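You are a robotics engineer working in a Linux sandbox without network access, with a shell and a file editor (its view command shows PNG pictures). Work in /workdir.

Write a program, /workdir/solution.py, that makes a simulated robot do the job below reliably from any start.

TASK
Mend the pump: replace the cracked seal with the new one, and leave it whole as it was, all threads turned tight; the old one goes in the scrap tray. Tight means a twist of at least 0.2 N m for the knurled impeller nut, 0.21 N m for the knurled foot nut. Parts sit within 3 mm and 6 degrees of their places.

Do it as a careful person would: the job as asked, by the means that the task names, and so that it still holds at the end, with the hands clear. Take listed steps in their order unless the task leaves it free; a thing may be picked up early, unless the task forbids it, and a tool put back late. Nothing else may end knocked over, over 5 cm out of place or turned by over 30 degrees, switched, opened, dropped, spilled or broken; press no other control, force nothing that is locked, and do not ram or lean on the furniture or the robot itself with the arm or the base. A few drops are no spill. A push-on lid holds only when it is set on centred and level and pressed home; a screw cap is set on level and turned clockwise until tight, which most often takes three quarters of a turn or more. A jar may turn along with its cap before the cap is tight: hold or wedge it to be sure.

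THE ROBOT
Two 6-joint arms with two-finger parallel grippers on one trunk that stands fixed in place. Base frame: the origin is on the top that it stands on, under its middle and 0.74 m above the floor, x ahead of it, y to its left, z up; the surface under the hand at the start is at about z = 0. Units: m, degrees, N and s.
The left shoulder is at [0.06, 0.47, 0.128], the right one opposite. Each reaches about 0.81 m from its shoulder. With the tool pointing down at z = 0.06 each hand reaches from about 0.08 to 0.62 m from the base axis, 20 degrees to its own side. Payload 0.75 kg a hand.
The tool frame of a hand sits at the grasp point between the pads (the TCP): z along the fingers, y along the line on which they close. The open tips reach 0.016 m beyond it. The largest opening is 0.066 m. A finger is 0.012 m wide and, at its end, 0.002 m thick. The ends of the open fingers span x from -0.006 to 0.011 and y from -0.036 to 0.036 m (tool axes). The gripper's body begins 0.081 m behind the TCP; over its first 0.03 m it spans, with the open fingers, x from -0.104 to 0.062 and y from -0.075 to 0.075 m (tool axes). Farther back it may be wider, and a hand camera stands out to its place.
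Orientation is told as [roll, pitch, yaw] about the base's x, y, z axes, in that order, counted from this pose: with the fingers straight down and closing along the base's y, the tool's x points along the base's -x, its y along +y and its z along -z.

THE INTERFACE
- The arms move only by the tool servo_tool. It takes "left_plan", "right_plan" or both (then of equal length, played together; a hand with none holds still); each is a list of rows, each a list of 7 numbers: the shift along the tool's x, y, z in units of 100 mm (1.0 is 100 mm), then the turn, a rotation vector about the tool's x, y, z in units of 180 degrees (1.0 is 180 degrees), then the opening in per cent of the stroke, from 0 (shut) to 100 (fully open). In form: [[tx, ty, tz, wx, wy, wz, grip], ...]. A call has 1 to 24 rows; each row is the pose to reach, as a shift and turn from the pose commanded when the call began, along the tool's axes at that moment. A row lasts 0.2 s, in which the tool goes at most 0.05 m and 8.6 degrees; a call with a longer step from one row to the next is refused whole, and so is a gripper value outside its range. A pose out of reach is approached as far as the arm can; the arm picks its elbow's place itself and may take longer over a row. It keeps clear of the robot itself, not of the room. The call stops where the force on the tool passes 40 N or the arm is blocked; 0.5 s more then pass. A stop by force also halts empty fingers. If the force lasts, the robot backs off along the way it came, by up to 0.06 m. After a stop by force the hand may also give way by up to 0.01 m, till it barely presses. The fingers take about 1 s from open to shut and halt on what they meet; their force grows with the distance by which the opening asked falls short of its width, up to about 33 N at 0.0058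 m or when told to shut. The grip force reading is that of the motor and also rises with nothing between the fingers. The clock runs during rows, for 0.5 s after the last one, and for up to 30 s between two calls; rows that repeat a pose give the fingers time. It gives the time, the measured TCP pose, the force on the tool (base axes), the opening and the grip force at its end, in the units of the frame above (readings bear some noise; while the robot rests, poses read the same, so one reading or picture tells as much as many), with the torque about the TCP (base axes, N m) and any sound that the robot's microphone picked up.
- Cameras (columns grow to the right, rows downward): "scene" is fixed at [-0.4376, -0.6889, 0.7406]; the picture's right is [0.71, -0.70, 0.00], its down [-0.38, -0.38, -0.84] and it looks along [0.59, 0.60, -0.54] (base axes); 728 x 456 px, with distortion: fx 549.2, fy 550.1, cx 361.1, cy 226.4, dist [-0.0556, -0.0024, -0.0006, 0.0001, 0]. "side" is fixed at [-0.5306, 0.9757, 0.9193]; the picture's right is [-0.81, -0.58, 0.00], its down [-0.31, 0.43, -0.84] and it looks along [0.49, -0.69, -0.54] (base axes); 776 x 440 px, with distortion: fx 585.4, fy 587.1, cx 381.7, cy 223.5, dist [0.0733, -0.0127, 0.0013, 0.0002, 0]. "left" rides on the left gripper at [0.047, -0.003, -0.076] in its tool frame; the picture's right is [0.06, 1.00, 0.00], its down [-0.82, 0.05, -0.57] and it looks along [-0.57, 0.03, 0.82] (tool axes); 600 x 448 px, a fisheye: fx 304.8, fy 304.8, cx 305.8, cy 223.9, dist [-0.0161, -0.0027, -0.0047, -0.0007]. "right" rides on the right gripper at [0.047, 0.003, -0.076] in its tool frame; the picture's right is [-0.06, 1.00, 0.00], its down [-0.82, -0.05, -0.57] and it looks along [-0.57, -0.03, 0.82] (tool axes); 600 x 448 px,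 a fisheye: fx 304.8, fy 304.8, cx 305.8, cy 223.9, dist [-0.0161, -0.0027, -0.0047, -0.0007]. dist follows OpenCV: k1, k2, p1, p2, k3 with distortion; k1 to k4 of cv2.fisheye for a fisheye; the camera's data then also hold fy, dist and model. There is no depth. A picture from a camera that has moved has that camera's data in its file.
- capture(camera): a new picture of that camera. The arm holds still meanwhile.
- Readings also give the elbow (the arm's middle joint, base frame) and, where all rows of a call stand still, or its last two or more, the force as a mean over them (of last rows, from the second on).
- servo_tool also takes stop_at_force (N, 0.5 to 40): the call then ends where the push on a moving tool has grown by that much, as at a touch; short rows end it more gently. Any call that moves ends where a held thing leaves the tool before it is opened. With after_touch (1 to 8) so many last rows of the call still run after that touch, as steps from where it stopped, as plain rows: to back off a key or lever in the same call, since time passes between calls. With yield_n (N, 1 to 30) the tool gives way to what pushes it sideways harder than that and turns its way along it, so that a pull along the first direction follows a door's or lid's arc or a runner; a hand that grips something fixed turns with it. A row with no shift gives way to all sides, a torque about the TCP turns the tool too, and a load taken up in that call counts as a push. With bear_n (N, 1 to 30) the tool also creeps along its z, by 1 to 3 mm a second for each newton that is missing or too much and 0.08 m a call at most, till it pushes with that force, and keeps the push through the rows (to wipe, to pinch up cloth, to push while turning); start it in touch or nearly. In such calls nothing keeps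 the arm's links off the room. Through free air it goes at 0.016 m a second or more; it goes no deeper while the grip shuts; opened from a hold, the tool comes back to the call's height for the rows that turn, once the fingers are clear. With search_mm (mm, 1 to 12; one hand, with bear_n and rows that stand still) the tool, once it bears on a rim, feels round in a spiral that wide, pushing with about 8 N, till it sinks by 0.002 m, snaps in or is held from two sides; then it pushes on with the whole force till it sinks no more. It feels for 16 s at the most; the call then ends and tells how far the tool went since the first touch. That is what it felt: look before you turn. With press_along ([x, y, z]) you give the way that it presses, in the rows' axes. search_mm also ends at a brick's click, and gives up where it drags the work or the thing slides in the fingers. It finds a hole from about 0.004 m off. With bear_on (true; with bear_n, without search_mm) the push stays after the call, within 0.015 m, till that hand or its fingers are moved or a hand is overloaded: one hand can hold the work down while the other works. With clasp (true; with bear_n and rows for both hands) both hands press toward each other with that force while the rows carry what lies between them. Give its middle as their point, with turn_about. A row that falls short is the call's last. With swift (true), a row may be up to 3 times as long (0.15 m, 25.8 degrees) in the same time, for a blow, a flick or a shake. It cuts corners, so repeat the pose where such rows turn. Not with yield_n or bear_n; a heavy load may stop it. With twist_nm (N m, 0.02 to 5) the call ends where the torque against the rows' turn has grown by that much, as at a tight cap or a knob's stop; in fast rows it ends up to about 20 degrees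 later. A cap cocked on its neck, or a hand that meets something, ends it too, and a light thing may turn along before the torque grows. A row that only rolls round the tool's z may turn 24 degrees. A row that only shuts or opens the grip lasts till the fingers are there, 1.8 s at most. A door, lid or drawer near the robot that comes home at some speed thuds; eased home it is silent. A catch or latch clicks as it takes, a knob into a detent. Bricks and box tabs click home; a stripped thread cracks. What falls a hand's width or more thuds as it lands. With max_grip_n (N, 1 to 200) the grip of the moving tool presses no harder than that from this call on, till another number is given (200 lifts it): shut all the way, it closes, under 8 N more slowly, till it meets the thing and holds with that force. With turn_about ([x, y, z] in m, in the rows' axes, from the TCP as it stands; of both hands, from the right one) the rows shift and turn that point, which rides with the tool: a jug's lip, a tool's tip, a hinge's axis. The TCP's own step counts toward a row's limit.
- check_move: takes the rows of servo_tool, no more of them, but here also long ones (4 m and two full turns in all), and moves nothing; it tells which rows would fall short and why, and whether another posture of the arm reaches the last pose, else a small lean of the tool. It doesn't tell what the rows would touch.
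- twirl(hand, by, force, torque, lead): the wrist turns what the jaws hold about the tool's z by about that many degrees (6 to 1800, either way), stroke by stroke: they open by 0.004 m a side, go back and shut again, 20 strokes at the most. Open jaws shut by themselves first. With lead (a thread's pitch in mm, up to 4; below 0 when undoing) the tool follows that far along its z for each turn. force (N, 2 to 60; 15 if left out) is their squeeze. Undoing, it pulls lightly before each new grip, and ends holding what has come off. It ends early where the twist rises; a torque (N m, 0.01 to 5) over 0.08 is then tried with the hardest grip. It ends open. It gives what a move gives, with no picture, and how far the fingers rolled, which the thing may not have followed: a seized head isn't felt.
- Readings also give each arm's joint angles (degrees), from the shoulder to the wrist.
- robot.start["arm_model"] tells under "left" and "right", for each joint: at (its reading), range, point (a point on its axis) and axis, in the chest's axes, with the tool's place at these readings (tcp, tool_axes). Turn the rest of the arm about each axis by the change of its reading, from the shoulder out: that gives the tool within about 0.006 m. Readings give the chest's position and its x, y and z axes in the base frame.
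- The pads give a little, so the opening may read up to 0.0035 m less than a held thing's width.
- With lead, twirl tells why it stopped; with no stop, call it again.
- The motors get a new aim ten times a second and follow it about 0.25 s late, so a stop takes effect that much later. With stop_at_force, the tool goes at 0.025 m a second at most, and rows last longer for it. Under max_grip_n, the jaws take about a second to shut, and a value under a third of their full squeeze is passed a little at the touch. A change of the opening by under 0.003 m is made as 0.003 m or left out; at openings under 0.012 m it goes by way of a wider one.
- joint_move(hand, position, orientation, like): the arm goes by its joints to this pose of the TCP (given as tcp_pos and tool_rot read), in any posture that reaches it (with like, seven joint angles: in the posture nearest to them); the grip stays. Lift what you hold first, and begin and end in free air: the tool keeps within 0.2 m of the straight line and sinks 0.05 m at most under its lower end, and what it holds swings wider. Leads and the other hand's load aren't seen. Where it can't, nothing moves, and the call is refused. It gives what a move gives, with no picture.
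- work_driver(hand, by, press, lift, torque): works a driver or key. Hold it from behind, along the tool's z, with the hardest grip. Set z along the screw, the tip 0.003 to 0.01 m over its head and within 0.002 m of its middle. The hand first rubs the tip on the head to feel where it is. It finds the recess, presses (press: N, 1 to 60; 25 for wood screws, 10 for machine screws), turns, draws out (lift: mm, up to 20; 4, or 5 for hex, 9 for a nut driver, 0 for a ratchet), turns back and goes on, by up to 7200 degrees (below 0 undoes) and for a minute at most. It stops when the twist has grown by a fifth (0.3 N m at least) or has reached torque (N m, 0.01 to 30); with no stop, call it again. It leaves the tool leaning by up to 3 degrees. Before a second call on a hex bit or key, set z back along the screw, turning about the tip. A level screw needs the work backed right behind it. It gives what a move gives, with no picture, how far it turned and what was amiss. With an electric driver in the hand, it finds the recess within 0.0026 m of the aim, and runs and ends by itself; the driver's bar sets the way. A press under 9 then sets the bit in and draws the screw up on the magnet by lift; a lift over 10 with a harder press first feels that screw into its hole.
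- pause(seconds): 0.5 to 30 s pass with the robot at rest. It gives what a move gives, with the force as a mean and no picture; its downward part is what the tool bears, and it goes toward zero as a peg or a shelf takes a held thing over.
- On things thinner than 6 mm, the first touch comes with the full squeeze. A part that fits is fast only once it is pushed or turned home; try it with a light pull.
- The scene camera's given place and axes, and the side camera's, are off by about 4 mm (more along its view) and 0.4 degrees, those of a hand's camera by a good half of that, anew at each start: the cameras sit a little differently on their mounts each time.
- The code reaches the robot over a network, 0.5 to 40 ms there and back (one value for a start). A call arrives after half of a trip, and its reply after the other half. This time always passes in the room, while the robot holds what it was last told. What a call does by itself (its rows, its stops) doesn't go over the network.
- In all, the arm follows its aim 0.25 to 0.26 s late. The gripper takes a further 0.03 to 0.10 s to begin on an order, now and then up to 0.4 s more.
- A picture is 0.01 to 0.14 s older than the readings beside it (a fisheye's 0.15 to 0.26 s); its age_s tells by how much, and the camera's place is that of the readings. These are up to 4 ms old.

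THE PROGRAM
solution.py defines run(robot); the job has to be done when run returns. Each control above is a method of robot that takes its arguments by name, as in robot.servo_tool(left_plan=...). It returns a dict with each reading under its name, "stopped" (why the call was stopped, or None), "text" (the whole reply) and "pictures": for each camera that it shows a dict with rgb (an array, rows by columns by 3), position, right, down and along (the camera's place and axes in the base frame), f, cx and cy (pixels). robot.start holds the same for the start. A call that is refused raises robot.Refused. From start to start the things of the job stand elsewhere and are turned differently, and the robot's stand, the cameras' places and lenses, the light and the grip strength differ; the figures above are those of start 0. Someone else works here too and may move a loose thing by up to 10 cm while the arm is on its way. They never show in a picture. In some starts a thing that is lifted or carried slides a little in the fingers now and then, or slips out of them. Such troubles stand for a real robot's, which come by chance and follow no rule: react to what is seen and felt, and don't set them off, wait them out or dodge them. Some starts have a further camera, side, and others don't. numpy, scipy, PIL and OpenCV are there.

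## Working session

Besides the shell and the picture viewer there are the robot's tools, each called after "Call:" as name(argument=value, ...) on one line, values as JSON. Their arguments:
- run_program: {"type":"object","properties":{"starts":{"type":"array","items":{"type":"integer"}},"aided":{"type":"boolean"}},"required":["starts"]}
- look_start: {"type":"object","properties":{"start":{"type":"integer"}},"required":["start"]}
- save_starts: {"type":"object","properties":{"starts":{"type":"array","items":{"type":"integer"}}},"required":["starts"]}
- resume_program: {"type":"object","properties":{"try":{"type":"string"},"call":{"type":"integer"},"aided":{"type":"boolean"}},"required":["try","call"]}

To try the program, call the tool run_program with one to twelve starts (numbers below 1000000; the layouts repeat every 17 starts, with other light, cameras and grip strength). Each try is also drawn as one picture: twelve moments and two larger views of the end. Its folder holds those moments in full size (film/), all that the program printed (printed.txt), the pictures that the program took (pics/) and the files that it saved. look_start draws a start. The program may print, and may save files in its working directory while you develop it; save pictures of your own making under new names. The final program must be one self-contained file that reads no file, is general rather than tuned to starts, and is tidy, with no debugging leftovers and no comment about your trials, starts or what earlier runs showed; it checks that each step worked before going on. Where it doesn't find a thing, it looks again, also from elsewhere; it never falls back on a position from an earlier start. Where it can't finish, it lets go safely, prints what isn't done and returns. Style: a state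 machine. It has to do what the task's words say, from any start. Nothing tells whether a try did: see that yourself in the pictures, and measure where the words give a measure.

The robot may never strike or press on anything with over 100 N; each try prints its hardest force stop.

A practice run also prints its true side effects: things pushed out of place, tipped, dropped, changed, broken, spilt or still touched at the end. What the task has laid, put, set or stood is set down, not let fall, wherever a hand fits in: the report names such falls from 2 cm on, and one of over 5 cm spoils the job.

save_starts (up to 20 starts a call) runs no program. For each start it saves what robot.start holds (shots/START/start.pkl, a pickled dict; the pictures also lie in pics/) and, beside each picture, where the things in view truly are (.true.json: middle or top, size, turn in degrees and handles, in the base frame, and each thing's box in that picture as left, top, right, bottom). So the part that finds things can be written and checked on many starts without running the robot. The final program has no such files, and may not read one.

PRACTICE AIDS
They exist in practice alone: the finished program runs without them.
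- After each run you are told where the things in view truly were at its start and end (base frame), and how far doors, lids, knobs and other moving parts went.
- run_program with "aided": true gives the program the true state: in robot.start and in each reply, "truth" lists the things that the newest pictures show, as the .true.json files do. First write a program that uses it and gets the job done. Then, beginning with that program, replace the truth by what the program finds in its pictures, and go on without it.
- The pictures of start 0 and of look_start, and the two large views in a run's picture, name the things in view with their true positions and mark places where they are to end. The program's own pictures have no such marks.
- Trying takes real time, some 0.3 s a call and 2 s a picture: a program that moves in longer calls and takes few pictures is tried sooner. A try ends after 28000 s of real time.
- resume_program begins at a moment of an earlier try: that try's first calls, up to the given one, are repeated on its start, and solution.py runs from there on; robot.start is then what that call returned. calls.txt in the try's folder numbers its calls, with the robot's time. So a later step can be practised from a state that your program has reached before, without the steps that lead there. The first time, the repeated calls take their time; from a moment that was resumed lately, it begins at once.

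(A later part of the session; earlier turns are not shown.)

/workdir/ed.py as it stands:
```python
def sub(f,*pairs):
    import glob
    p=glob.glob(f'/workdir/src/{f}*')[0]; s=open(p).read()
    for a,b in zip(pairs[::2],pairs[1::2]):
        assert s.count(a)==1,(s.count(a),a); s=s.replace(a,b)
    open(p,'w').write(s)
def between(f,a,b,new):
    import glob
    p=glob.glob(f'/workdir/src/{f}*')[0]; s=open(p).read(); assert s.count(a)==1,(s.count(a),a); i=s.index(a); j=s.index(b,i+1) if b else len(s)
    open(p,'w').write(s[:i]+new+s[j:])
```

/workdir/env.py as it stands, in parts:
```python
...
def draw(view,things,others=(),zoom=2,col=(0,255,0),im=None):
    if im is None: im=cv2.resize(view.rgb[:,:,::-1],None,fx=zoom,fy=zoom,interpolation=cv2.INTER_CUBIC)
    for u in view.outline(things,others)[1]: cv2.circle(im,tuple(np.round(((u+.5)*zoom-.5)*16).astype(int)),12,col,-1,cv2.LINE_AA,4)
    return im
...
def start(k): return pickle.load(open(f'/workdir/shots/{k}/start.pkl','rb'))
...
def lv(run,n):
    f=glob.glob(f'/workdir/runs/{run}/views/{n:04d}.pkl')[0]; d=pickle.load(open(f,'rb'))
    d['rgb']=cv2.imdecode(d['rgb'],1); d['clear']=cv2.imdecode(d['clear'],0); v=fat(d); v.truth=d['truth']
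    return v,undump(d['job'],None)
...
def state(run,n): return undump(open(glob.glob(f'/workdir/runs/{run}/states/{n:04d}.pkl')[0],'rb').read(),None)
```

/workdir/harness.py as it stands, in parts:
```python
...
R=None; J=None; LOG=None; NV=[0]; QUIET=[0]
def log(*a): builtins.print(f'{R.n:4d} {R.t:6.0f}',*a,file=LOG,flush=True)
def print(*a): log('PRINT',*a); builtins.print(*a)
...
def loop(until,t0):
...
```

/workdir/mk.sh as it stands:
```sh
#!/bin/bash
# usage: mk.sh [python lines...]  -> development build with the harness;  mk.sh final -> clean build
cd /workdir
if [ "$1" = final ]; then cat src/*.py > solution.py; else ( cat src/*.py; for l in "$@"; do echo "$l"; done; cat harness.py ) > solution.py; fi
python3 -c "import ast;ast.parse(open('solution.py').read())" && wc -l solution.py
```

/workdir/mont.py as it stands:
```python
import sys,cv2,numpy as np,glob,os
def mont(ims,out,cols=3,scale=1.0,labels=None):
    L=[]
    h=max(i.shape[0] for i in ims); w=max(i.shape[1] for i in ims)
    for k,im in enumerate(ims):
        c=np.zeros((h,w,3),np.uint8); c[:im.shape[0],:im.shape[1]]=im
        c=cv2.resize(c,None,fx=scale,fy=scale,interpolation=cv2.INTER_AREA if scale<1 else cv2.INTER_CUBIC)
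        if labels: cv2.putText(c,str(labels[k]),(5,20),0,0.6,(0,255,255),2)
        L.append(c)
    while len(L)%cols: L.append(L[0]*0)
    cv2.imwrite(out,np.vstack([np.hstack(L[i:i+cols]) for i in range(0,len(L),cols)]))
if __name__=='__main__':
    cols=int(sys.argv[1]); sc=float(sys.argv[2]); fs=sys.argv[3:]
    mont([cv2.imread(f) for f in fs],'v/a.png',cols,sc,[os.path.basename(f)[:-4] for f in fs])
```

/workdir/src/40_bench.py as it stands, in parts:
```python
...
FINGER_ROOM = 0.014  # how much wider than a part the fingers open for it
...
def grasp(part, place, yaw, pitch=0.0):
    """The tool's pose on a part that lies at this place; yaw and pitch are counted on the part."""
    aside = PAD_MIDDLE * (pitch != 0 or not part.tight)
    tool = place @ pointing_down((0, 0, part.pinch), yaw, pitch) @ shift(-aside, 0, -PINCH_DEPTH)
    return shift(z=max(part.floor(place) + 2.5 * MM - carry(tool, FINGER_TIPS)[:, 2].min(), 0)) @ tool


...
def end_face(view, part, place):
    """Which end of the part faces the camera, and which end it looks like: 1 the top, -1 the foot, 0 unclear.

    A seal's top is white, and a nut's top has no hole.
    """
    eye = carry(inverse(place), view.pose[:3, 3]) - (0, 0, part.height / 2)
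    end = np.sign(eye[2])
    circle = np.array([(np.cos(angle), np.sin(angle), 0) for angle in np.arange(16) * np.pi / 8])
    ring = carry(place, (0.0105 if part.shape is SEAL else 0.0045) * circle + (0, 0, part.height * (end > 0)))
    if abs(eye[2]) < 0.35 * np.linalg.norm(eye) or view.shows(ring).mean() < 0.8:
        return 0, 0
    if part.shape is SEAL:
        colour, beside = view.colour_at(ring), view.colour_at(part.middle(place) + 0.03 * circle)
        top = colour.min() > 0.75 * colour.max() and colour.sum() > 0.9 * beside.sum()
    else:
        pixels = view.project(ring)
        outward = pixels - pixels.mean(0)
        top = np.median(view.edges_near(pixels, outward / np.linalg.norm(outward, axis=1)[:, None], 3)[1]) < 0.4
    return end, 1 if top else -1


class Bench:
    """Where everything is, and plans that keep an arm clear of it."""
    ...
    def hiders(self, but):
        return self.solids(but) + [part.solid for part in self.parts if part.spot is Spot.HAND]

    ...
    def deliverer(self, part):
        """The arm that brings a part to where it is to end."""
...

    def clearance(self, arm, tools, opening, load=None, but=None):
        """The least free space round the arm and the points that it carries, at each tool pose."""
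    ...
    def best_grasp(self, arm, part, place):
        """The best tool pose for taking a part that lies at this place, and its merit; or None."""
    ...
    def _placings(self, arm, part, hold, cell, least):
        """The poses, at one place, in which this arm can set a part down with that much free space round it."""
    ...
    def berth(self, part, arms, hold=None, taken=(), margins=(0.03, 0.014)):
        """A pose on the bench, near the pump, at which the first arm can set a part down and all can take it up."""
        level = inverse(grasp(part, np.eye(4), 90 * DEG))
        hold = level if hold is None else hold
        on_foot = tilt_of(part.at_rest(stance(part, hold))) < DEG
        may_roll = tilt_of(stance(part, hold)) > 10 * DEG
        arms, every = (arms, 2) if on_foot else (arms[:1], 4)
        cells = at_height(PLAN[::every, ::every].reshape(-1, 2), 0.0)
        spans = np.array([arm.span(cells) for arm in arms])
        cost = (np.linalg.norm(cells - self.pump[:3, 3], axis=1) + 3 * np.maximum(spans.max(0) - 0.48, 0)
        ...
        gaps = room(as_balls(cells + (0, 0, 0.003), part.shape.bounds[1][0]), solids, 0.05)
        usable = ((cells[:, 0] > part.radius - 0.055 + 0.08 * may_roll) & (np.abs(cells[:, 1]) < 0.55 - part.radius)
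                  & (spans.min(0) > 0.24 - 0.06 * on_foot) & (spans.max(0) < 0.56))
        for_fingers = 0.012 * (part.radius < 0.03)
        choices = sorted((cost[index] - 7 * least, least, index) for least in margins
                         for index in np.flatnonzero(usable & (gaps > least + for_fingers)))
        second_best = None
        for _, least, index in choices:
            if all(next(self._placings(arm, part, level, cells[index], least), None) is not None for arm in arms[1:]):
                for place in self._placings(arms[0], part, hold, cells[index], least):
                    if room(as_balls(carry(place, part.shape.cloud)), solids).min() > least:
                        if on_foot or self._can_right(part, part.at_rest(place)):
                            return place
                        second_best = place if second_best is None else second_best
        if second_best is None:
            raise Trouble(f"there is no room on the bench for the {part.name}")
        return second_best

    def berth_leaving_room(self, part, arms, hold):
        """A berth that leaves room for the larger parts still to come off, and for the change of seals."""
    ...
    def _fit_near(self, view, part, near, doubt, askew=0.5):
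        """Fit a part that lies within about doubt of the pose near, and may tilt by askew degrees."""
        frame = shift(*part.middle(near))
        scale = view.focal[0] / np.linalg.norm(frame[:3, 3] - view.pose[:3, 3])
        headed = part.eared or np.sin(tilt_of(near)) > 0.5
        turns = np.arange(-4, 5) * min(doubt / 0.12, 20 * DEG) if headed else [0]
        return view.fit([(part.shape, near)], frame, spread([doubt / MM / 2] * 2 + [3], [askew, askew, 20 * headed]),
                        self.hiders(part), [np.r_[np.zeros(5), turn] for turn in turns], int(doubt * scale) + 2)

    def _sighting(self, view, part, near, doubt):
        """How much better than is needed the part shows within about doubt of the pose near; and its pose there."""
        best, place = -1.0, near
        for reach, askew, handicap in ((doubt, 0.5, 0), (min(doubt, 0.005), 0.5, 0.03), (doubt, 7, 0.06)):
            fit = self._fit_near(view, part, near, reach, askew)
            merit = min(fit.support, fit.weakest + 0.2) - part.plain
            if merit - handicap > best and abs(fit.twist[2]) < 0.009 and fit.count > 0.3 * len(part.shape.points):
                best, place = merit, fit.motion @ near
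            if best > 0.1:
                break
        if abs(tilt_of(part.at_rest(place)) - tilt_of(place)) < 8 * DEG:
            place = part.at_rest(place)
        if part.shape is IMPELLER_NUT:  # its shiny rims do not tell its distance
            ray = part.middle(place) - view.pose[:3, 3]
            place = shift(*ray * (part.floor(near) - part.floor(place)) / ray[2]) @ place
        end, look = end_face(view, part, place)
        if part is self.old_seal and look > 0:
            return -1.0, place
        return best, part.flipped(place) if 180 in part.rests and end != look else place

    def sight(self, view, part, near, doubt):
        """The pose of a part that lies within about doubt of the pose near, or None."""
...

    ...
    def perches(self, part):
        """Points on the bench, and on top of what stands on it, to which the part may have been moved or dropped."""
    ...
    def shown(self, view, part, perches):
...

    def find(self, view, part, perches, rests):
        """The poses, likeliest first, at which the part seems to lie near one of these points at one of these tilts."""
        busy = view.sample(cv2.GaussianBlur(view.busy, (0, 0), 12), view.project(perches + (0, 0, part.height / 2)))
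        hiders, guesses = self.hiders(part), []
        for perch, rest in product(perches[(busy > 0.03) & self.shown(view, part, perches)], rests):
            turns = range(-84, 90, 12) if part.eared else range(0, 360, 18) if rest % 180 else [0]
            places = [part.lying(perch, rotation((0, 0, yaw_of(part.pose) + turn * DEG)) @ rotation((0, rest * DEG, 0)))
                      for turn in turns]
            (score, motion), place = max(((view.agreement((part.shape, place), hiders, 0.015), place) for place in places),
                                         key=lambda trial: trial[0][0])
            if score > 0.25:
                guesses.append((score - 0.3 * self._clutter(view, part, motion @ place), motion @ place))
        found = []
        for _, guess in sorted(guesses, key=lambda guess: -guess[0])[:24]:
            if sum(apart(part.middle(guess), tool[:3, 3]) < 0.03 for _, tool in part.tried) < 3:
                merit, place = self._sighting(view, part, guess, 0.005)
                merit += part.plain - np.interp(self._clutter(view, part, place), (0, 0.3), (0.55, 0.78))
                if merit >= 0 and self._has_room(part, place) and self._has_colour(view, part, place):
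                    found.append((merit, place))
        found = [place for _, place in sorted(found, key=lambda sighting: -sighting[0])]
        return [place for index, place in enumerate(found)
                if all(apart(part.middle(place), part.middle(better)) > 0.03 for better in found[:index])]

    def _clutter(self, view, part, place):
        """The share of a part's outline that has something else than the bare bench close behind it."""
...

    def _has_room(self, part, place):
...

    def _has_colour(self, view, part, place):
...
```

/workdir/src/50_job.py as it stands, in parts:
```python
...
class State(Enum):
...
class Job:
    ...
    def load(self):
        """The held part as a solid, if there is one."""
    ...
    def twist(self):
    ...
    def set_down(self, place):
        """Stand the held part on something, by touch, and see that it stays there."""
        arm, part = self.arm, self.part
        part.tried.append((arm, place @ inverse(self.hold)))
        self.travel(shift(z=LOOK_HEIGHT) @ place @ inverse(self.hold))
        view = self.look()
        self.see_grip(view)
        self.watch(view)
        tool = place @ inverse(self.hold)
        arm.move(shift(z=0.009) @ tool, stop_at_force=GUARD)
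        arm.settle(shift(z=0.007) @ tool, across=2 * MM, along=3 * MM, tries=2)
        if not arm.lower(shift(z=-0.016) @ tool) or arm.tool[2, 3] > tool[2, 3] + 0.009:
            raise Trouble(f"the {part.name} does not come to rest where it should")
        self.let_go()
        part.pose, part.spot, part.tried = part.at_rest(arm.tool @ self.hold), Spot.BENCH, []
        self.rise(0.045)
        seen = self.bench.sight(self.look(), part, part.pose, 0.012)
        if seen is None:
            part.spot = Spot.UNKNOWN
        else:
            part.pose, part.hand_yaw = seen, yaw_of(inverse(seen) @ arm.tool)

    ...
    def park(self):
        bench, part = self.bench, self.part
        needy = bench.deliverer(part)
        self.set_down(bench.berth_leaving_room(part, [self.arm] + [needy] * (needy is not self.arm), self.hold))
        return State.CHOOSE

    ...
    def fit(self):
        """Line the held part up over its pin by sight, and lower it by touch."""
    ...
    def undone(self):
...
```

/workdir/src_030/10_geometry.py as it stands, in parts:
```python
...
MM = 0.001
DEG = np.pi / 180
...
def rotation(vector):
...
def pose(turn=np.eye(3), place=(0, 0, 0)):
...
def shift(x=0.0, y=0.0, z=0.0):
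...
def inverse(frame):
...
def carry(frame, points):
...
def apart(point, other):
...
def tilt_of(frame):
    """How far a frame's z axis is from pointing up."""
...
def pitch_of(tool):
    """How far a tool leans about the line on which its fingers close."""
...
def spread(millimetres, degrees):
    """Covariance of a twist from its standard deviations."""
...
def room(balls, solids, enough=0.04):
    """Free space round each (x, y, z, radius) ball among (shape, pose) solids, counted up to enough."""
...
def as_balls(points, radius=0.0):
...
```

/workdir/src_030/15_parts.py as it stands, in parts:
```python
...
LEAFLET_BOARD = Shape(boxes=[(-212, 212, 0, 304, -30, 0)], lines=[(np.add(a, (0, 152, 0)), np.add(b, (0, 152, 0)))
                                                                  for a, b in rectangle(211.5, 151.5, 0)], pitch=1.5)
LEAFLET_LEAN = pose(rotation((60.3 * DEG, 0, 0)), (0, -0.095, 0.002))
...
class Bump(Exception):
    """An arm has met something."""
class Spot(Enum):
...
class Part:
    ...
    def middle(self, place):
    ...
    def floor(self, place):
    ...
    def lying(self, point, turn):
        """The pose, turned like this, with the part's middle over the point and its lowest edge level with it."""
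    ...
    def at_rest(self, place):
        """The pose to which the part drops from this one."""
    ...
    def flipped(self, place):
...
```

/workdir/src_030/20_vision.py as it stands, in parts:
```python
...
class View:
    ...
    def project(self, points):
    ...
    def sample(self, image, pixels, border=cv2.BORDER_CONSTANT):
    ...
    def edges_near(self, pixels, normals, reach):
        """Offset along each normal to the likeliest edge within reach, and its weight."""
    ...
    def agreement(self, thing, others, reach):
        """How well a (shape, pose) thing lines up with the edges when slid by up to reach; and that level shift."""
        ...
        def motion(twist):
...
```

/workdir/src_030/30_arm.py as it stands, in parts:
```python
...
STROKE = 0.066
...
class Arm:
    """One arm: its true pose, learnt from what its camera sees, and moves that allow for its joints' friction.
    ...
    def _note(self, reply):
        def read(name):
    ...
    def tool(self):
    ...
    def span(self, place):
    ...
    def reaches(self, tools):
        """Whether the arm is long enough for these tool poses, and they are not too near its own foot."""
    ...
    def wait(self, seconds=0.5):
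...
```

View /workdir/v/a.png

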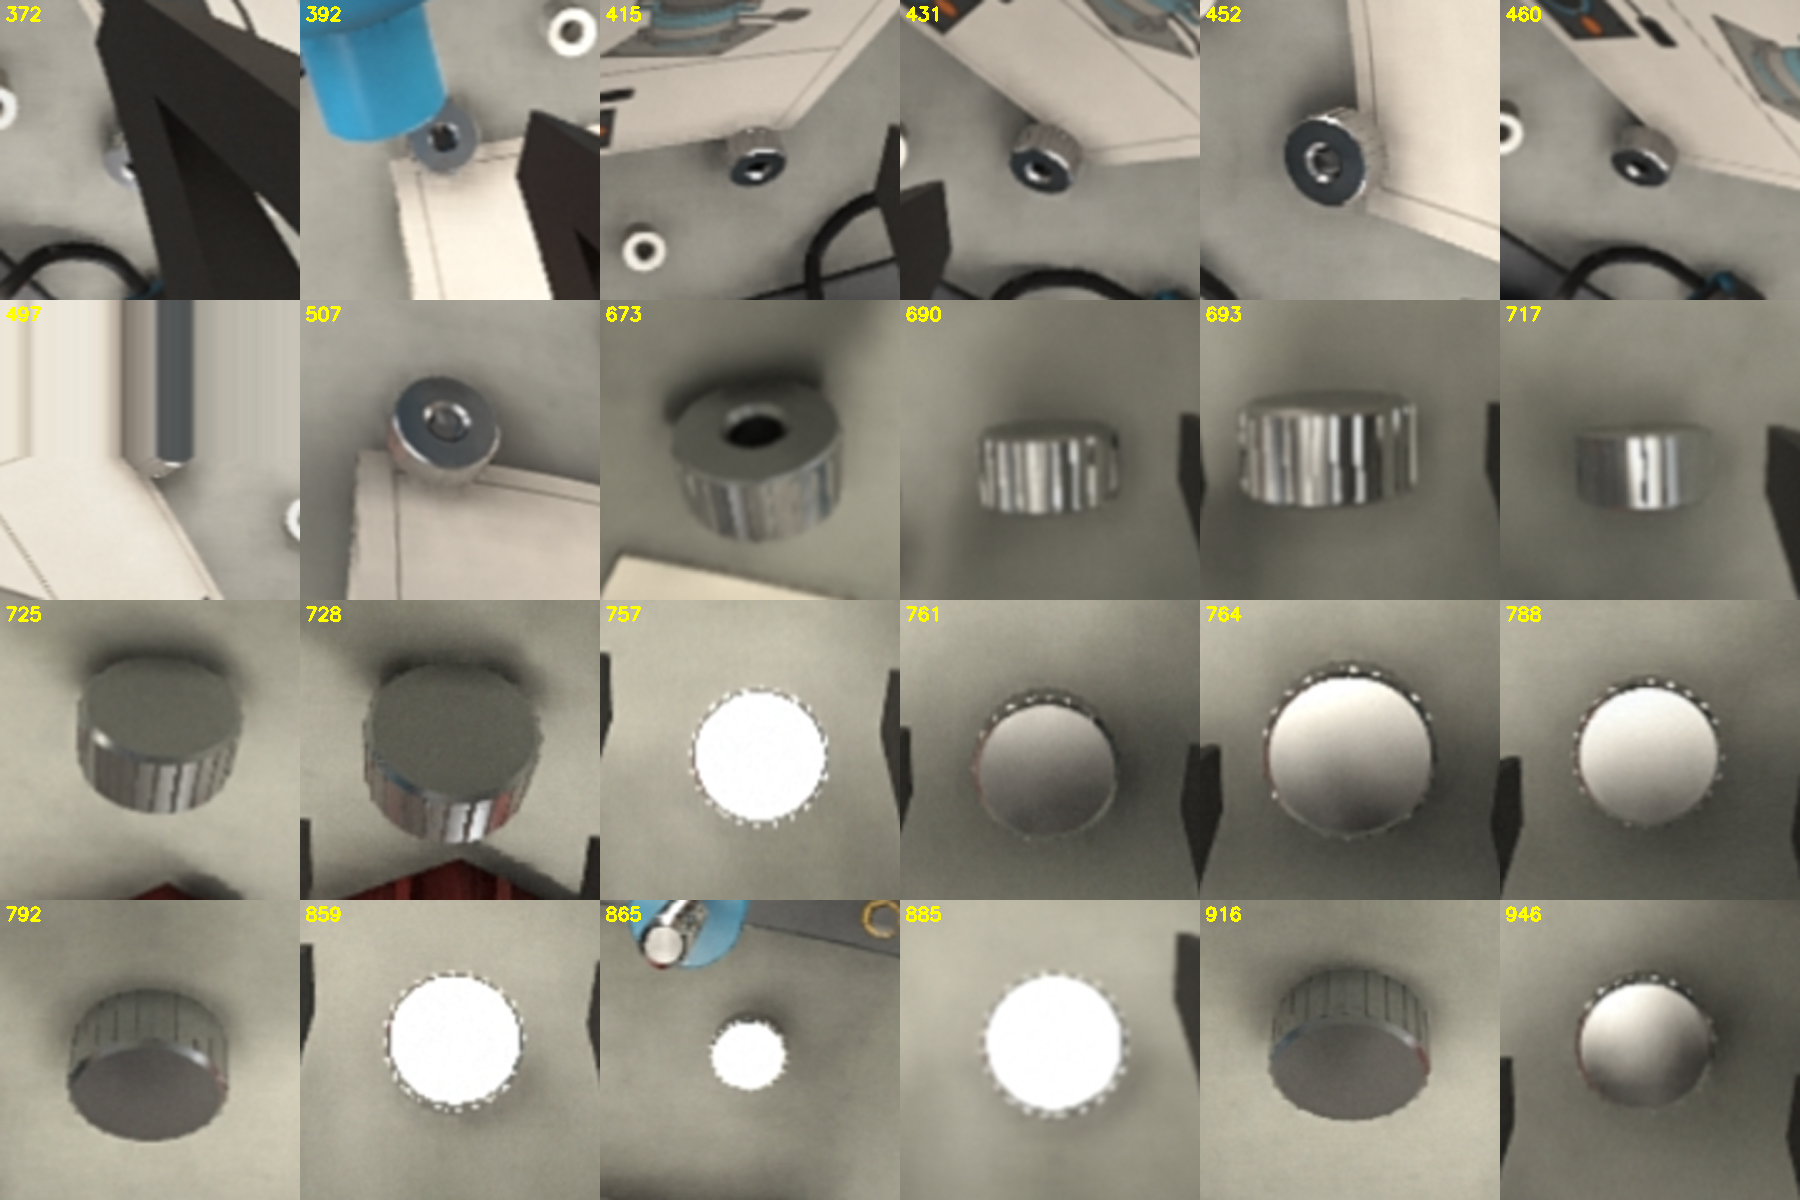

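```bash
cd /workdir && grep -E "==|PRINT" runs/031_start102/log.txt | sed -n 12,50p | cut -c1-120; cat > z2.py <<'E'
exec(open('env.py').read())
run='031_start102'
for n in (757,761,764,788,792,798,825,829,855,859,878,885,910,916,922):
    v,j=lv(run,n); p=j.part; b=j.bench
    s=b.sight(v,p,p.pose,.022)
    place=p.pose if s is None else s
    circle=np.array([(np.cos(a),np.sin(a),0) for a in np.arange(16)*np.pi/8])
    up=place if tilt_of(place)<1 else p.flipped(place)
    px=v.project(carry(up,.0045*circle+(0,0,.014))); o=px-px.mean(0)
    print(n,'was',round(tilt_of(p.pose)/DEG),np.round(p.middle(p.pose)/MM),'->',None if s is None else (round(tilt_of(s)/DEG),np.round(p.middle(s)/MM)),'edge',np.round(np.median(v.edges_near(px,o/np.linalg.norm(o,axis=1)[:,None],3)[1]),2))
j=state(run,757); p=j.part; b=j.bench
for arm in j.arms:
    f=b.best_grasp(arm,p,p.pose); print(arm.side,arm.span(p.pose[:3,3]),f and (round(pitch_of(f[0])/DEG),f[1]))
    for yaw in range(0,360,30):
        t=grasp(p,p.pose,yaw*DEG,0.); print('  ',yaw,arm.reaches(t),arm.reaches(shift(z=.05)@t),np.round(b.clearance(arm,np.array([t,shift(z=.05)@t]),p.width+FINGER_ROOM,but=p)/MM))
E
python3 z2.py
```

```text
 228    363 == LIFT_OFF spacer [651s]
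 239    377 == PARK spacer [666s]
 255    394 == LIFT_OFF spacer [692s]
 264    404 == PARK spacer [705s]
 279    420 == LIFT_OFF suction plate [731s]
 290    432 == PARK suction plate [747s]
 305    447 == UNSCREW impeller nut [774s]
 350    534 == PARK impeller nut [884s]
 367    557 == LIFT_OFF impeller [920s]
 380    571 == PARK impeller [935s]
 397    588 == LIFT_OFF cracked seal [958s]
 407    598 == PARK cracked seal [969s]
 423    614 == FETCH cracked seal [991s]
 439    634 == SCRAP cracked seal [1009s]
 460    656 == FETCH new seal [1045s]
 477    678 == PARK new seal [1069s]
 490    691 == FETCH new seal [1088s]
 501    702 == FIT new seal [1102s]
 527    726 == CHECK new seal [1139s]
 531    729 == FETCH impeller [1144s]
 548    746 == FIT impeller [1164s]
 549    748 PRINT fit: stopped in row 5 (left hand): the held thing left the tool; the commanded pose is now the measure
 549    748 == RECOVER impeller [1167s]
 552    752 == SEARCH impeller [1169s]
 560    761 == FETCH impeller [1181s]
 572    775 == FIT impeller [1195s]
 597    798 == CHECK impeller [1229s]
 601    801 == FETCH impeller nut [1235s]
 613    815 == FIT impeller nut [1253s]
 614    817 PRINT fit: stopped in row 4 (left hand): the held thing left the tool; the commanded pose is now the measure
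 614    817 == RECOVER impeller nut [1256s]
 617    820 == SEARCH impeller nut [1259s]
 668    927 == FETCH impeller nut [1418s]
 683    951 PRINT fetch: the spacer is not where it was
 683    951 == RECOVER impeller nut [1449s]
 685    954 == FETCH impeller nut [1452s]
 701    970 == PARK impeller nut [1469s]
 717    992 == FETCH impeller nut [1501s]
 736   1020 == PARK impeller nut [1530s]
757 was 0 [119. -33.   2.] -> (0, array([121., -31.,   2.])) edge 0.0
761 was 0 [121. -31.   2.] -> (0, array([123., -33.,   2.])) edge 0.26
764 was 0 [123. -33.   2.] -> (0, array([124., -33.,   2.])) edge 0.37
788 was 0 [120. -29.   3.] -> (180, array([120., -29.,   3.])) edge 0.41
792 was 180 [120. -29.   3.] -> (0, array([116., -29.,   3.])) edge 0.0
798 was 0 [116. -29.   3.] -> (0, array([120., -29.,   3.])) edge 0.31
825 was 0 [120. -34.   3.] -> (180, array([121., -31.,   3.])) edge 0.45
829 was 180 [121. -31.   3.] -> (0, array([119., -31.,   3.])) edge 0.0
855 was 0 [121. -33.   6.] -> (180, array([121., -32.,   6.])) edge 0.4
859 was 180 [121. -32.   6.] -> None edge 0.0
878 was 0 [121. -33.   7.] -> (180, array([121., -32.,   7.])) edge 0.46
885 was 180 [121. -32.   7.] -> None edge 0.0
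910 was 0 [120. -31.   7.] -> (180, array([121., -32.,   7.])) edge 0.46
916 was 180 [121. -32.   7.] -> (0, array([122., -32.,   7.])) edge 0.0
922 was 0 [122. -32.   7.] -> (180, array([121., -32.,   7.])) edge 0.54
left 0.5051072404714436 (10, np.float64(0.0177452347777356))
   0 True True [-11.   1.]
   30 True True [-10. -16.]
   60 True True [ -7. -17.]
   90 True True [-1.  9.]
   120 True True [-2.  0.]
   150 True True [2. 4.]
   180 True True [3. 1.]
   210 True True [ -7. -18.]
   240 True True [ -7. -20.]
   270 True True [-8.  9.]
   300 True True [-22.  -4.]
   330 True True [-19.  -0.]
right 0.4427237700591123 (10, np.float64(0.016959909216734705))
   0 True True [-11.   1.]
   30 True True [-10. -16.]
   60 True True [ -7. -17.]
   90 True True [-1.  9.]
   120 True True [-2.  0.]
   150 True True [2. 4.]
   180 True True [3. 1.]
   210 True True [ -7. -18.]
   240 True True [ -7. -20.]
   270 True True [-8.  9.]
   300 True True [-22.  -4.]
   330 True True [-19.  -0.]
```

```bash
cd /workdir && cat > z3.py <<'E'
exec(open('env.py').read())
run='031_start99'; ims=[]
for n in (392,415,431,452,507):
    v,j=lv(run,n); p=j.part; b=j.bench
    best=[]
    for tilt in (180,165,150,135):
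        for yaw in range(0,360,45) if tilt<180 else [0]:
            near=p.lying(np.array([.289,.115,0]),rotation((0,0,yaw*DEG))@rotation((0,tilt*DEG,0)))
            f=v.fit([(p.shape,near)],shift(*p.middle(near)),spread([4,4,1],[10,10,0]),b.hiders(p),search=10)
            pl=f.motion@near; best.append((f.support,f.weakest,f.count,round(tilt_of(pl)/DEG),np.round(p.middle(pl)/MM),pl))
    best.sort(key=lambda t:-t[0]); pl=best[0][-1]
    print(n,[(round(t[0],2),round(t[1],2),*t[2:5]) for t in best[:3]],'clutter',round(b._clutter(v,p,pl),2),'room',b._has_room(p,pl),'col',b._has_colour(v,p,pl))
    near=p.lying(np.array([.289,.115,0]),rotation((0,180*DEG,0))); m,pl2=b._sighting(v,p,near,.005); print('   flat',round(m+p.plain,2),round(tilt_of(pl2)/DEG),'agree',v.agreement((p.shape,near),b.hiders(p),.015)[0])
    per=b.perches(p); print('   nearest perch',np.round(per[np.argmin(apart(per,np.array([.289,.115,0])))]/MM))
    im=draw(v,[(p.shape,pl),(LEAFLET_BOARD,b.leaflet@LEAFLET_LEAN)],zoom=3); c=((v.project(p.middle(pl))+.5)*3); ims.append(cv2.getRectSubPix(im,(360,360),tuple(map(float,c))))
mont(ims,'v/a.png',5,1.0,list(range(5)))
E
python3 z3.py
```

```text
392 [(0.85, np.float64(0.8), 79, 149, array([288., 113.,  12.])), (0.81, np.float64(0.73), 80, 168, array([287., 114.,  10.])), (0.81, np.float64(0.77), 84, 147, array([288., 113.,  13.]))] clutter 0.88 room True col True
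   flat 0.75 180 agree 0.4505366
   nearest perch [275. 125.   0.]
415 [(0.74, np.float64(0.65), 88, 151, array([291., 115.,  12.])), (0.72, np.float64(0.66), 85, 168, array([290., 114.,  10.])), (0.7, np.float64(0.62), 105, 141, array([289., 114.,  12.]))] clutter 0.19 room True col True
   flat 0.77 180 agree 0.35178536
   nearest perch [275. 125.   0.]
431 [(0.82, np.float64(0.79), 90, 160, array([290., 115.,  10.])), (0.81, np.float64(0.79), 90, 159, array([290., 114.,  10.])), (0.8, np.float64(0.77), 90, 158, array([291., 115.,  12.]))] clutter 0.18 room True col True
   flat 0.57 180 agree 0.36891496
   nearest perch [275. 125.   0.]
452 [(0.82, np.float64(0.72), 93, 143, array([289., 114.,  10.])), (0.79, np.float64(0.77), 97, 141, array([289., 114.,  12.])), (0.79, np.float64(0.78), 96, 139, array([289., 115.,  12.]))] clutter 0.32 room True col True
   flat 0.57 180 agree 0.45773694
   nearest perch [275. 125.   0.]
507 [(0.81, np.float64(0.74), 98, 141, array([289., 114.,  12.])), (0.8, np.float64(0.78), 108, 137, array([289., 115.,  13.])), (0.77, np.float64(0.73), 108, 154, array([285., 117.,  12.]))] clutter 0.4 room True col True
   flat 0.62 180 agree 0.5074851
   nearest perch [275. 125.   0.]
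```

```bash
cd /workdir && python3 - <<'E'
from ed import *
sub('40','''3)[1]) < 0.4
''','''3)[1]) < 0.7
''',
'''        """A pose on the bench, near the pump, at which the first arm can set a part down and all can take it up."""''',
'''        """A pose on the bench, near the pump, at which the first arm can set a part down and the last can take it up."""''',
'''            if all(next(self._placings(arm, part, level, cells[index], least), None) is not None for arm in arms[1:]):
''','''            if not on_foot or next(self._placings(arms[-1], part, level, cells[index], least), None) is not None:
''',
'''        turns = np.arange(-4, 5) * min(doubt / 0.12, 20 * DEG) if headed else [0]
        return view.fit([(part.shape, near)], frame, spread([doubt / MM / 2] * 2 + [3], [askew, askew, 20 * headed]),
                        self.hiders(part), [np.r_[np.zeros(5), turn] for turn in turns], int(doubt * scale) + 2)

    def _sighting(self, view, part, near, doubt):
        """How much better than is needed the part shows within about doubt of the pose near; and its pose there."""
        best, place = -1.0, near
        for reach, askew, handicap in ((doubt, 0.5, 0), (min(doubt, 0.005), 0.5, 0.03), (doubt, 7, 0.06)):
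            fit = self._fit_near(view, part, near, reach, askew)
            merit = min(fit.support, fit.weakest + 0.2) - part.plain
            if merit - handicap > best and abs(fit.twist[2]) < 0.009 and fit.count > 0.3 * len(part.shape.points):
''','''        turns = [(0, 0, turn) for turn in np.arange(-4, 5) * min(doubt / 0.12, 20 * DEG)] if headed else [(0, 0, 0)]
        if askew > 10:
            turns = [rotation((0, 0, way * DEG)) @ (askew * DEG, 0, 0) for way in range(0, 360, 45)]
        return view.fit([(part.shape, near)], frame, spread([doubt / MM / 2] * 2 + [3], [askew, askew, 20 * headed]),
                        self.hiders(part), [np.r_[0, 0, 0, turn] for turn in turns], int(doubt * scale) + 2)

    def _sighting(self, view, part, near, doubt, may_lean=False):
        """How much better than is needed the part shows within about doubt of the pose near; and its pose there."""
        best, place = -1.0, near
        trials = [(doubt, 0.5, 0), (min(doubt, 0.005), 0.5, 0.03), (doubt, 7, 0.06)] + [(0.008, 28, 0.08)] * may_lean
        for reach, askew, handicap in trials:
            fit = self._fit_near(view, part, near, reach, askew)
            merit = min(fit.support, fit.weakest + 0.2) - part.plain
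            if merit - handicap > best and abs(fit.twist[2]) < 0.012 and fit.count > 0.3 * len(part.shape.points):
''','''            if best > 0.1:
                break
''','''            if best + part.plain > 0.7:
                break
''',
'''                merit, place = self._sighting(view, part, guess, 0.005)
''','''                propped = room(as_balls(carry(guess, part.shape.cloud)), hiders).min() < 0.008
                merit, place = self._sighting(view, part, guess, 0.005, may_lean=propped)
''')
sub('50','''        part.pose, part.spot, part.tried = part.at_rest(arm.tool @ self.hold), Spot.BENCH, []
''','''        felt = part.at_rest(arm.tool @ self.hold)
        off_level = part.floor(felt) - part.floor(place)
        part.pose = shift(z=np.clip(off_level, -2 * MM, 2 * MM) - off_level) @ felt
        part.spot, part.tried = Spot.BENCH, []
''','''        needy = bench.deliverer(part)
        self.set_down(bench.berth_leaving_room(part, [self.arm] + [needy] * (needy is not self.arm), self.hold))
''','''        self.set_down(bench.berth_leaving_room(part, [self.arm, bench.deliverer(part)], self.hold))
''')
E
cat t4.py; cat > z4.py <<'E'
exec(open('env.py').read())
def edge(v,p,place):
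    circle=np.array([(np.cos(a),np.sin(a),0) for a in np.arange(16)*np.pi/8])
    eye=carry(inverse(place),v.pose[:3,3])-(0,0,.007)
    px=v.project(carry(place,.0045*circle+(0,0,.014*(eye[2]>0)))); o=px-px.mean(0)
    return np.round(np.median(v.edges_near(px,o/np.linalg.norm(o,axis=1)[:,None],3)[1]),2)
for run,ns in (('031_start99',(372,378,392,415,431,452,460,485,507,511)),('031_start102',(621,650,664,668,865,871))):
  for n in ns:
    v,j=lv(run,n); p=j.part; b=j.bench; t=time.time()
    per=b.perches(p); rs=b.find(v,p,per,p.rests)
    print(n,[(np.round(p.middle(r)/MM),round(tilt_of(r)/DEG),round(b._fit_near(v,p,r,.003).support,2),edge(v,p,r)) for r in rs],round(time.time()-t))
v,j=lv('031_start102',673); p=j.part; s=j.bench.sight(v,p,p.pose,.022); print(edge(v,p,s))
E
python3 z4.py
```

```text
exec(open('env.py').read())
for run,n,name in eval(sys.argv[1]):
    v,J=lv(run,n); B=J.bench; p=([p for p in B.parts if p.name==name and p.spot is Spot.UNKNOWN] or [J.part])[-1]
    t=time.time(); P=B.perches(p); rs=list(B.find(v,p,P,p.rests))
    print(n,name,f'{time.time()-t:.1f}s',[(*np.round(p.middle(r)/MM).astype(int).tolist(),round(tilt_of(r)/DEG),'%.2f/%.2f'%((f:=B._fit_near(v,p,r,.003)).support,f.weakest)) for r in rs],flush=True)Traceback (most recent call last):
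  File "/workdir/z4.py", line 10, in <module>
    per=b.perches(p); rs=b.find(v,p,per,p.rests)
                         ~~~~~~^^^^^^^^^^^^^^^^^
  File "/workdir/src/40_bench.py", line 400, in find
    merit, place = self._sighting(view, part, guess, 0.005, may_lean=propped)
                   ~~~~~~~~~~~~~~^^^^^^^^^^^^^^^^^^^^^^^^^^^^^^^^^^^^^^^^^^^^
  File "/workdir/src/40_bench.py", line 330, in _sighting
    trials = [(doubt, 0.5, 0), (min(doubt, 0.005), 0.5, 0.03), (doubt, 7, 0.06)] + [(0.008, 28, 0.08)] * may_lean
                                                                                   ~~~~~~~~~~~~~~~~~~~~^~~~~~~~~~
TypeError: can't multiply sequence by non-int of type 'numpy.bool'
```

```bash
cd /workdir && python3 - <<'E'
from ed import *
sub('40','''        trials = [(doubt, 0.5, 0), (min(doubt, 0.005), 0.5, 0.03), (doubt, 7, 0.06)] + [(0.008, 28, 0.08)] * may_lean
        for reach, askew, handicap in trials:
''','''        trials = (doubt, 0.5, 0), (min(doubt, 0.005), 0.5, 0.03), (doubt, 7, 0.06), (0.008, 28, 0.08)
        for reach, askew, handicap in trials if may_lean else trials[:3]:
''','''            if best + part.plain > 0.7:
''','''            if best > (0.75 - part.plain if may_lean else 0.1):
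''')
E
python3 z4.py
```

```text
372 [] 7
378 [(array([ 48., 132.,  23.]), 180, 0.99, np.float32(1.0))] 8
392 [(array([262., 220.,   7.]), 180, 0.66, np.float32(0.73))] 6
415 [] 0
431 [] 4
452 [] 7
460 [] 2
485 [(array([ 56., 132.,  23.]), 180, 0.83, np.float32(1.0))] 5
507 [(array([448.,  83.,  17.]), 90, 0.97, np.float32(0.54))] 6
511 [] 6
621 [(array([329.,  94.,  13.]), 90, 0.79, np.float32(0.23))] 5
650 [(array([322.,  93.,  13.]), 90, 0.86, np.float32(0.3))] 4
664 [(array([399.,  31.,  13.]), 90, 0.44, np.float32(0.93))] 5
668 [(array([400.,  31.,  13.]), 90, 0.63, np.float32(0.4)), (array([369.,  -5.,   7.]), 180, 0.59, np.float32(1.0))] 5
865 [(array([120., -32.,   7.]), 0, 0.79, np.float32(0.0))] 5
871 [(array([121., -33.,   7.]), 0, 0.61, np.float32(0.0))] 6
1.0
```

```bash
cd /workdir && cat > z5.py <<'E'
exec(open('env.py').read())
run,ns,at=eval(sys.argv[1]); at=np.array(at)*MM
for n in ns:
    v,j=lv(run,n); p=j.part; b=j.bench
    per=b.perches(p); per=per[apart(per,at)<.04]
    busy=v.sample(cv2.GaussianBlur(v.busy,(0,0),12),v.project(per+(0,0,p.height/2)))
    print(n,'perches',len(per),'busy',(busy>.03).sum(),'shown',b.shown(v,p,per).sum(),'nearest',np.round(apart(per[:,:2],at[:2]).min()/MM))
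    o=Bench._sighting
    def s(self,view,part,near,doubt,may_lean=False):
        m,pl=o(self,view,part,near,doubt,may_lean)
        if apart(part.middle(pl),at)<.012: print('   ',np.round(part.middle(near)/MM),round(tilt_of(near)/DEG),may_lean,'->',round(m+part.plain,2),np.round(part.middle(pl)/MM),round(tilt_of(pl)/DEG),'clutter',round(self._clutter(view,part,pl),2),self._has_room(part,pl),self._has_colour(view,part,pl))
        return m,pl
    Bench._sighting=s; b.find(v,p,per,p.rests); Bench._sighting=o
E
python3 z5.py "'031_start99',(392,431,452,507),(289,114,12)"
```

```text
392 perches 2 busy 2 shown 1 nearest 18.0
    [289. 114.   7.] 180 True -> 0.78 [288. 114.   7.] 180 clutter 0.71 False True
    [290. 114.   7.] 0 True -> 0.7 [289. 114.   7.] 180 clutter 0.72 False True
    [286. 113.  13.] 90 True -> 0.75 [290. 115.  14.] 127 clutter 0.87 True True
431 perches 2 busy 2 shown 0 nearest 18.0
452 perches 2 busy 2 shown 2 nearest 18.0
    [285. 113.   7.] 0 True -> 0.69 [287. 114.   9.] 170 clutter 0.29 True True
    [288. 114.   7.] 0 True -> 0.68 [287. 114.   9.] 170 clutter 0.28 True True
    [284. 113.   7.] 180 True -> 0.73 [287. 114.   9.] 171 clutter 0.3 True True
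    [288. 114.   7.] 180 True -> 0.69 [287. 114.   9.] 172 clutter 0.29 True True
    [286. 117.  13.] 90 True -> 0.71 [288. 115.  14.] 130 clutter 0.39 True True
    [288. 114.  13.] 90 True -> 0.77 [288. 115.  14.] 53 clutter 0.37 True True
507 perches 2 busy 2 shown 2 nearest 18.0
    [286. 114.   7.] 0 True -> 0.6 [286. 115.   7.] 180 clutter 0.28 True True
    [286. 114.   7.] 0 True -> 0.6 [286. 115.   7.] 180 clutter 0.28 True True
    [285. 117.   7.] 180 True -> 0.72 [286. 116.   9.] 169 clutter 0.3 True True
    [286. 113.   7.] 180 True -> 0.74 [287. 116.   9.] 168 clutter 0.31 True True
    [285. 124.  13.] 90 True -> 0.59 [288. 125.  13.] 90 clutter 0.32 True True
    [281. 115.  13.] 90 True -> 0.64 [282. 117.  13.] 90 clutter 0.22 True True
```

```bash
cd /workdir && cat > x5.py <<'E'
# practice only: let held parts fall at random moments, to exercise the recovery
import random
rng=random.Random(int(abs(R.start['left_tcp_pos'][0])*1e7+abs(R.start['right_tcp_pos'][1])*1e5)+globals().get('SEED',0))
_send0=Arm._send; PICK={}; DROPS=Counter(); RATE=globals().get('RATE',1.0); ONLY=globals().get('ONLY')
def _truth(part):
    for cam in ('scene','side'):
        if cam in R.start['pictures']:
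            for t in R.capture(camera=cam).get('truth') or []:
                if part.name.split()[-1] in t['name'] and ('foot' in t['name'])==('foot' in part.name): log('  TRUTH',cam,t['name'],t.get('centre'),t.get('size'),{k:v for k,v in t.items() if 'tilt' in k or 'up' in k})
def _send(a,rows,aim,**o):
    p=J.part
    if not J.holding: PICK.pop('z',None)
    elif a.grip==0 and not o and J.state in(State.PARK,State.FIT,State.SCRAP,State.LIFT_OFF) and DROPS[p]<1 and (not ONLY or p.name in ONLY):
        z0=PICK.setdefault('z',a.tool[2,3]-(0 if J.state is State.LIFT_OFF else .02)); T=a.tool; prev=T[:3,3]
        for k,r in enumerate(rows):
            at=carry(T,np.array(r[:3])*.1); d=at-prev; prev=at
            hz=(0.10 if d[2]>.012 else 0.03 if np.hypot(*d[:2])>.012 else 0)*(at[2]>z0+.045)*RATE
            if rng.random()<hz:
                DROPS[p]+=1; g=100*(p.width+.012)/STROKE
                rr=[list(x) for x in rows[:k+1]]+[list(x[:6])+[g] for x in (rows[k+1:k+2] or rows[k:k+1])]
                a._note(R.servo_tool(**{f'{a.side}_plan':[[*map(float,x)] for x in rr[:24]]}))
                a._note(R.servo_tool(**{f'{a.side}_plan':[[0,0,0,0,0,0,g]]*2})); a._note(R.servo_tool(**{f'{a.side}_plan':[[0,0,0,0,0,0,0]]}))
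                a.aim,a.heading=a.angles+a.lag,np.zeros(6); a.wait(2)
                log('SLIP',p.name,J.state.name,np.round((a.tool@J.hold)[:3,3]/MM),'across' if d[2]<=.012 else 'rise'); _truth(p)
                J.bumps-=1; raise Bump('test drop of the '+p.name)
    return _send0(a,rows,aim,**o)
Arm._send=_send
loop(None,time.time())
for p in J.bench.parts:
    if p.spot is Spot.UNKNOWN or J.undone() and p is J.part: _truth(p)
E
./mk.sh "EXP='x5.py'"; python3 - <<'E'
import json,glob
print(json.load(open(glob.glob('/workdir/shots/0/pics/*scene*.true.json')[0])) if glob.glob('/workdir/shots/0/pics/*scene*.true.json') else glob.glob('/workdir/shots/0/*'))
E
```

```text
2036 solution.py
{'time_s': 0.0, 'things': [{'name': 'new seal', 'centre': [0.129, -0.019, 0.007], 'size': [0.03, 0.03, 0.014], 'yaw': -75.0, 'tilt': 0, 'foot_top_z': [0.0, 0.014], 'box': [321, 292, 336, 306]}, {'name': 'suction plate', 'centre': [0.095, 0.1, 0.134], 'size': [0.154, 0.104, 0.02], 'yaw': -90.0, 'tilt': 0, 'foot_top_z': [0.124, 0.144], 'box': [250, 220, 302, 252]}, {'name': 'strainer basket', 'centre': [0.095, 0.1, 0.15], 'size': [0.154, 0.092, 0.039], 'yaw': -90.0, 'tilt': 0, 'foot_top_z': [0.13, 0.169], 'box': [251, 211, 301, 246]}, {'name': 'stud spacer', 'centre': [0.095, 0.166, 0.137], 'size': [0.018, 0.018, 0.014], 'yaw': -90.0, 'tilt': 0, 'foot_top_z': [0.13, 0.144]}, {'name': 'stud spacer', 'centre': [0.095, 0.034, 0.137], 'size': [0.018, 0.018, 0.014], 'yaw': -90.0, 'tilt': 0, 'foot_top_z': [0.13, 0.144], 'box': [292, 243, 301, 248]}, {'name': 'knurled foot nut', 'centre': [0.095, 0.166, 0.161], 'size': [0.028, 0.028, 0.026], 'yaw': -90.0, 'tilt': 0, 'foot_top_z': [0.148, 0.174], 'box': [248, 199, 263, 215]}, {'name': 'knurled foot nut', 'centre': [0.095, 0.034, 0.161], 'size': [0.028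, 0.028, 0.026], 'yaw': -90.0, 'tilt': 0, 'foot_top_z': [0.148, 0.174], 'box': [287, 224, 303, 241]}, {'name': 'scrap tray', 'top': [0.06, -0.172, 0.008], 'size': [0.164, 0.114], 'yaw': 178.0}, {'name': 'drainage pump leaflet', 'centre': [0.334, 0.3, 0.133], 'size': [0.42, 0.193, 0.265], 'yaw': -96.0, 'tilt': 0, 'foot_top_z': [0.0, 0.265], 'box': [238, 87, 387, 260]}]}
```

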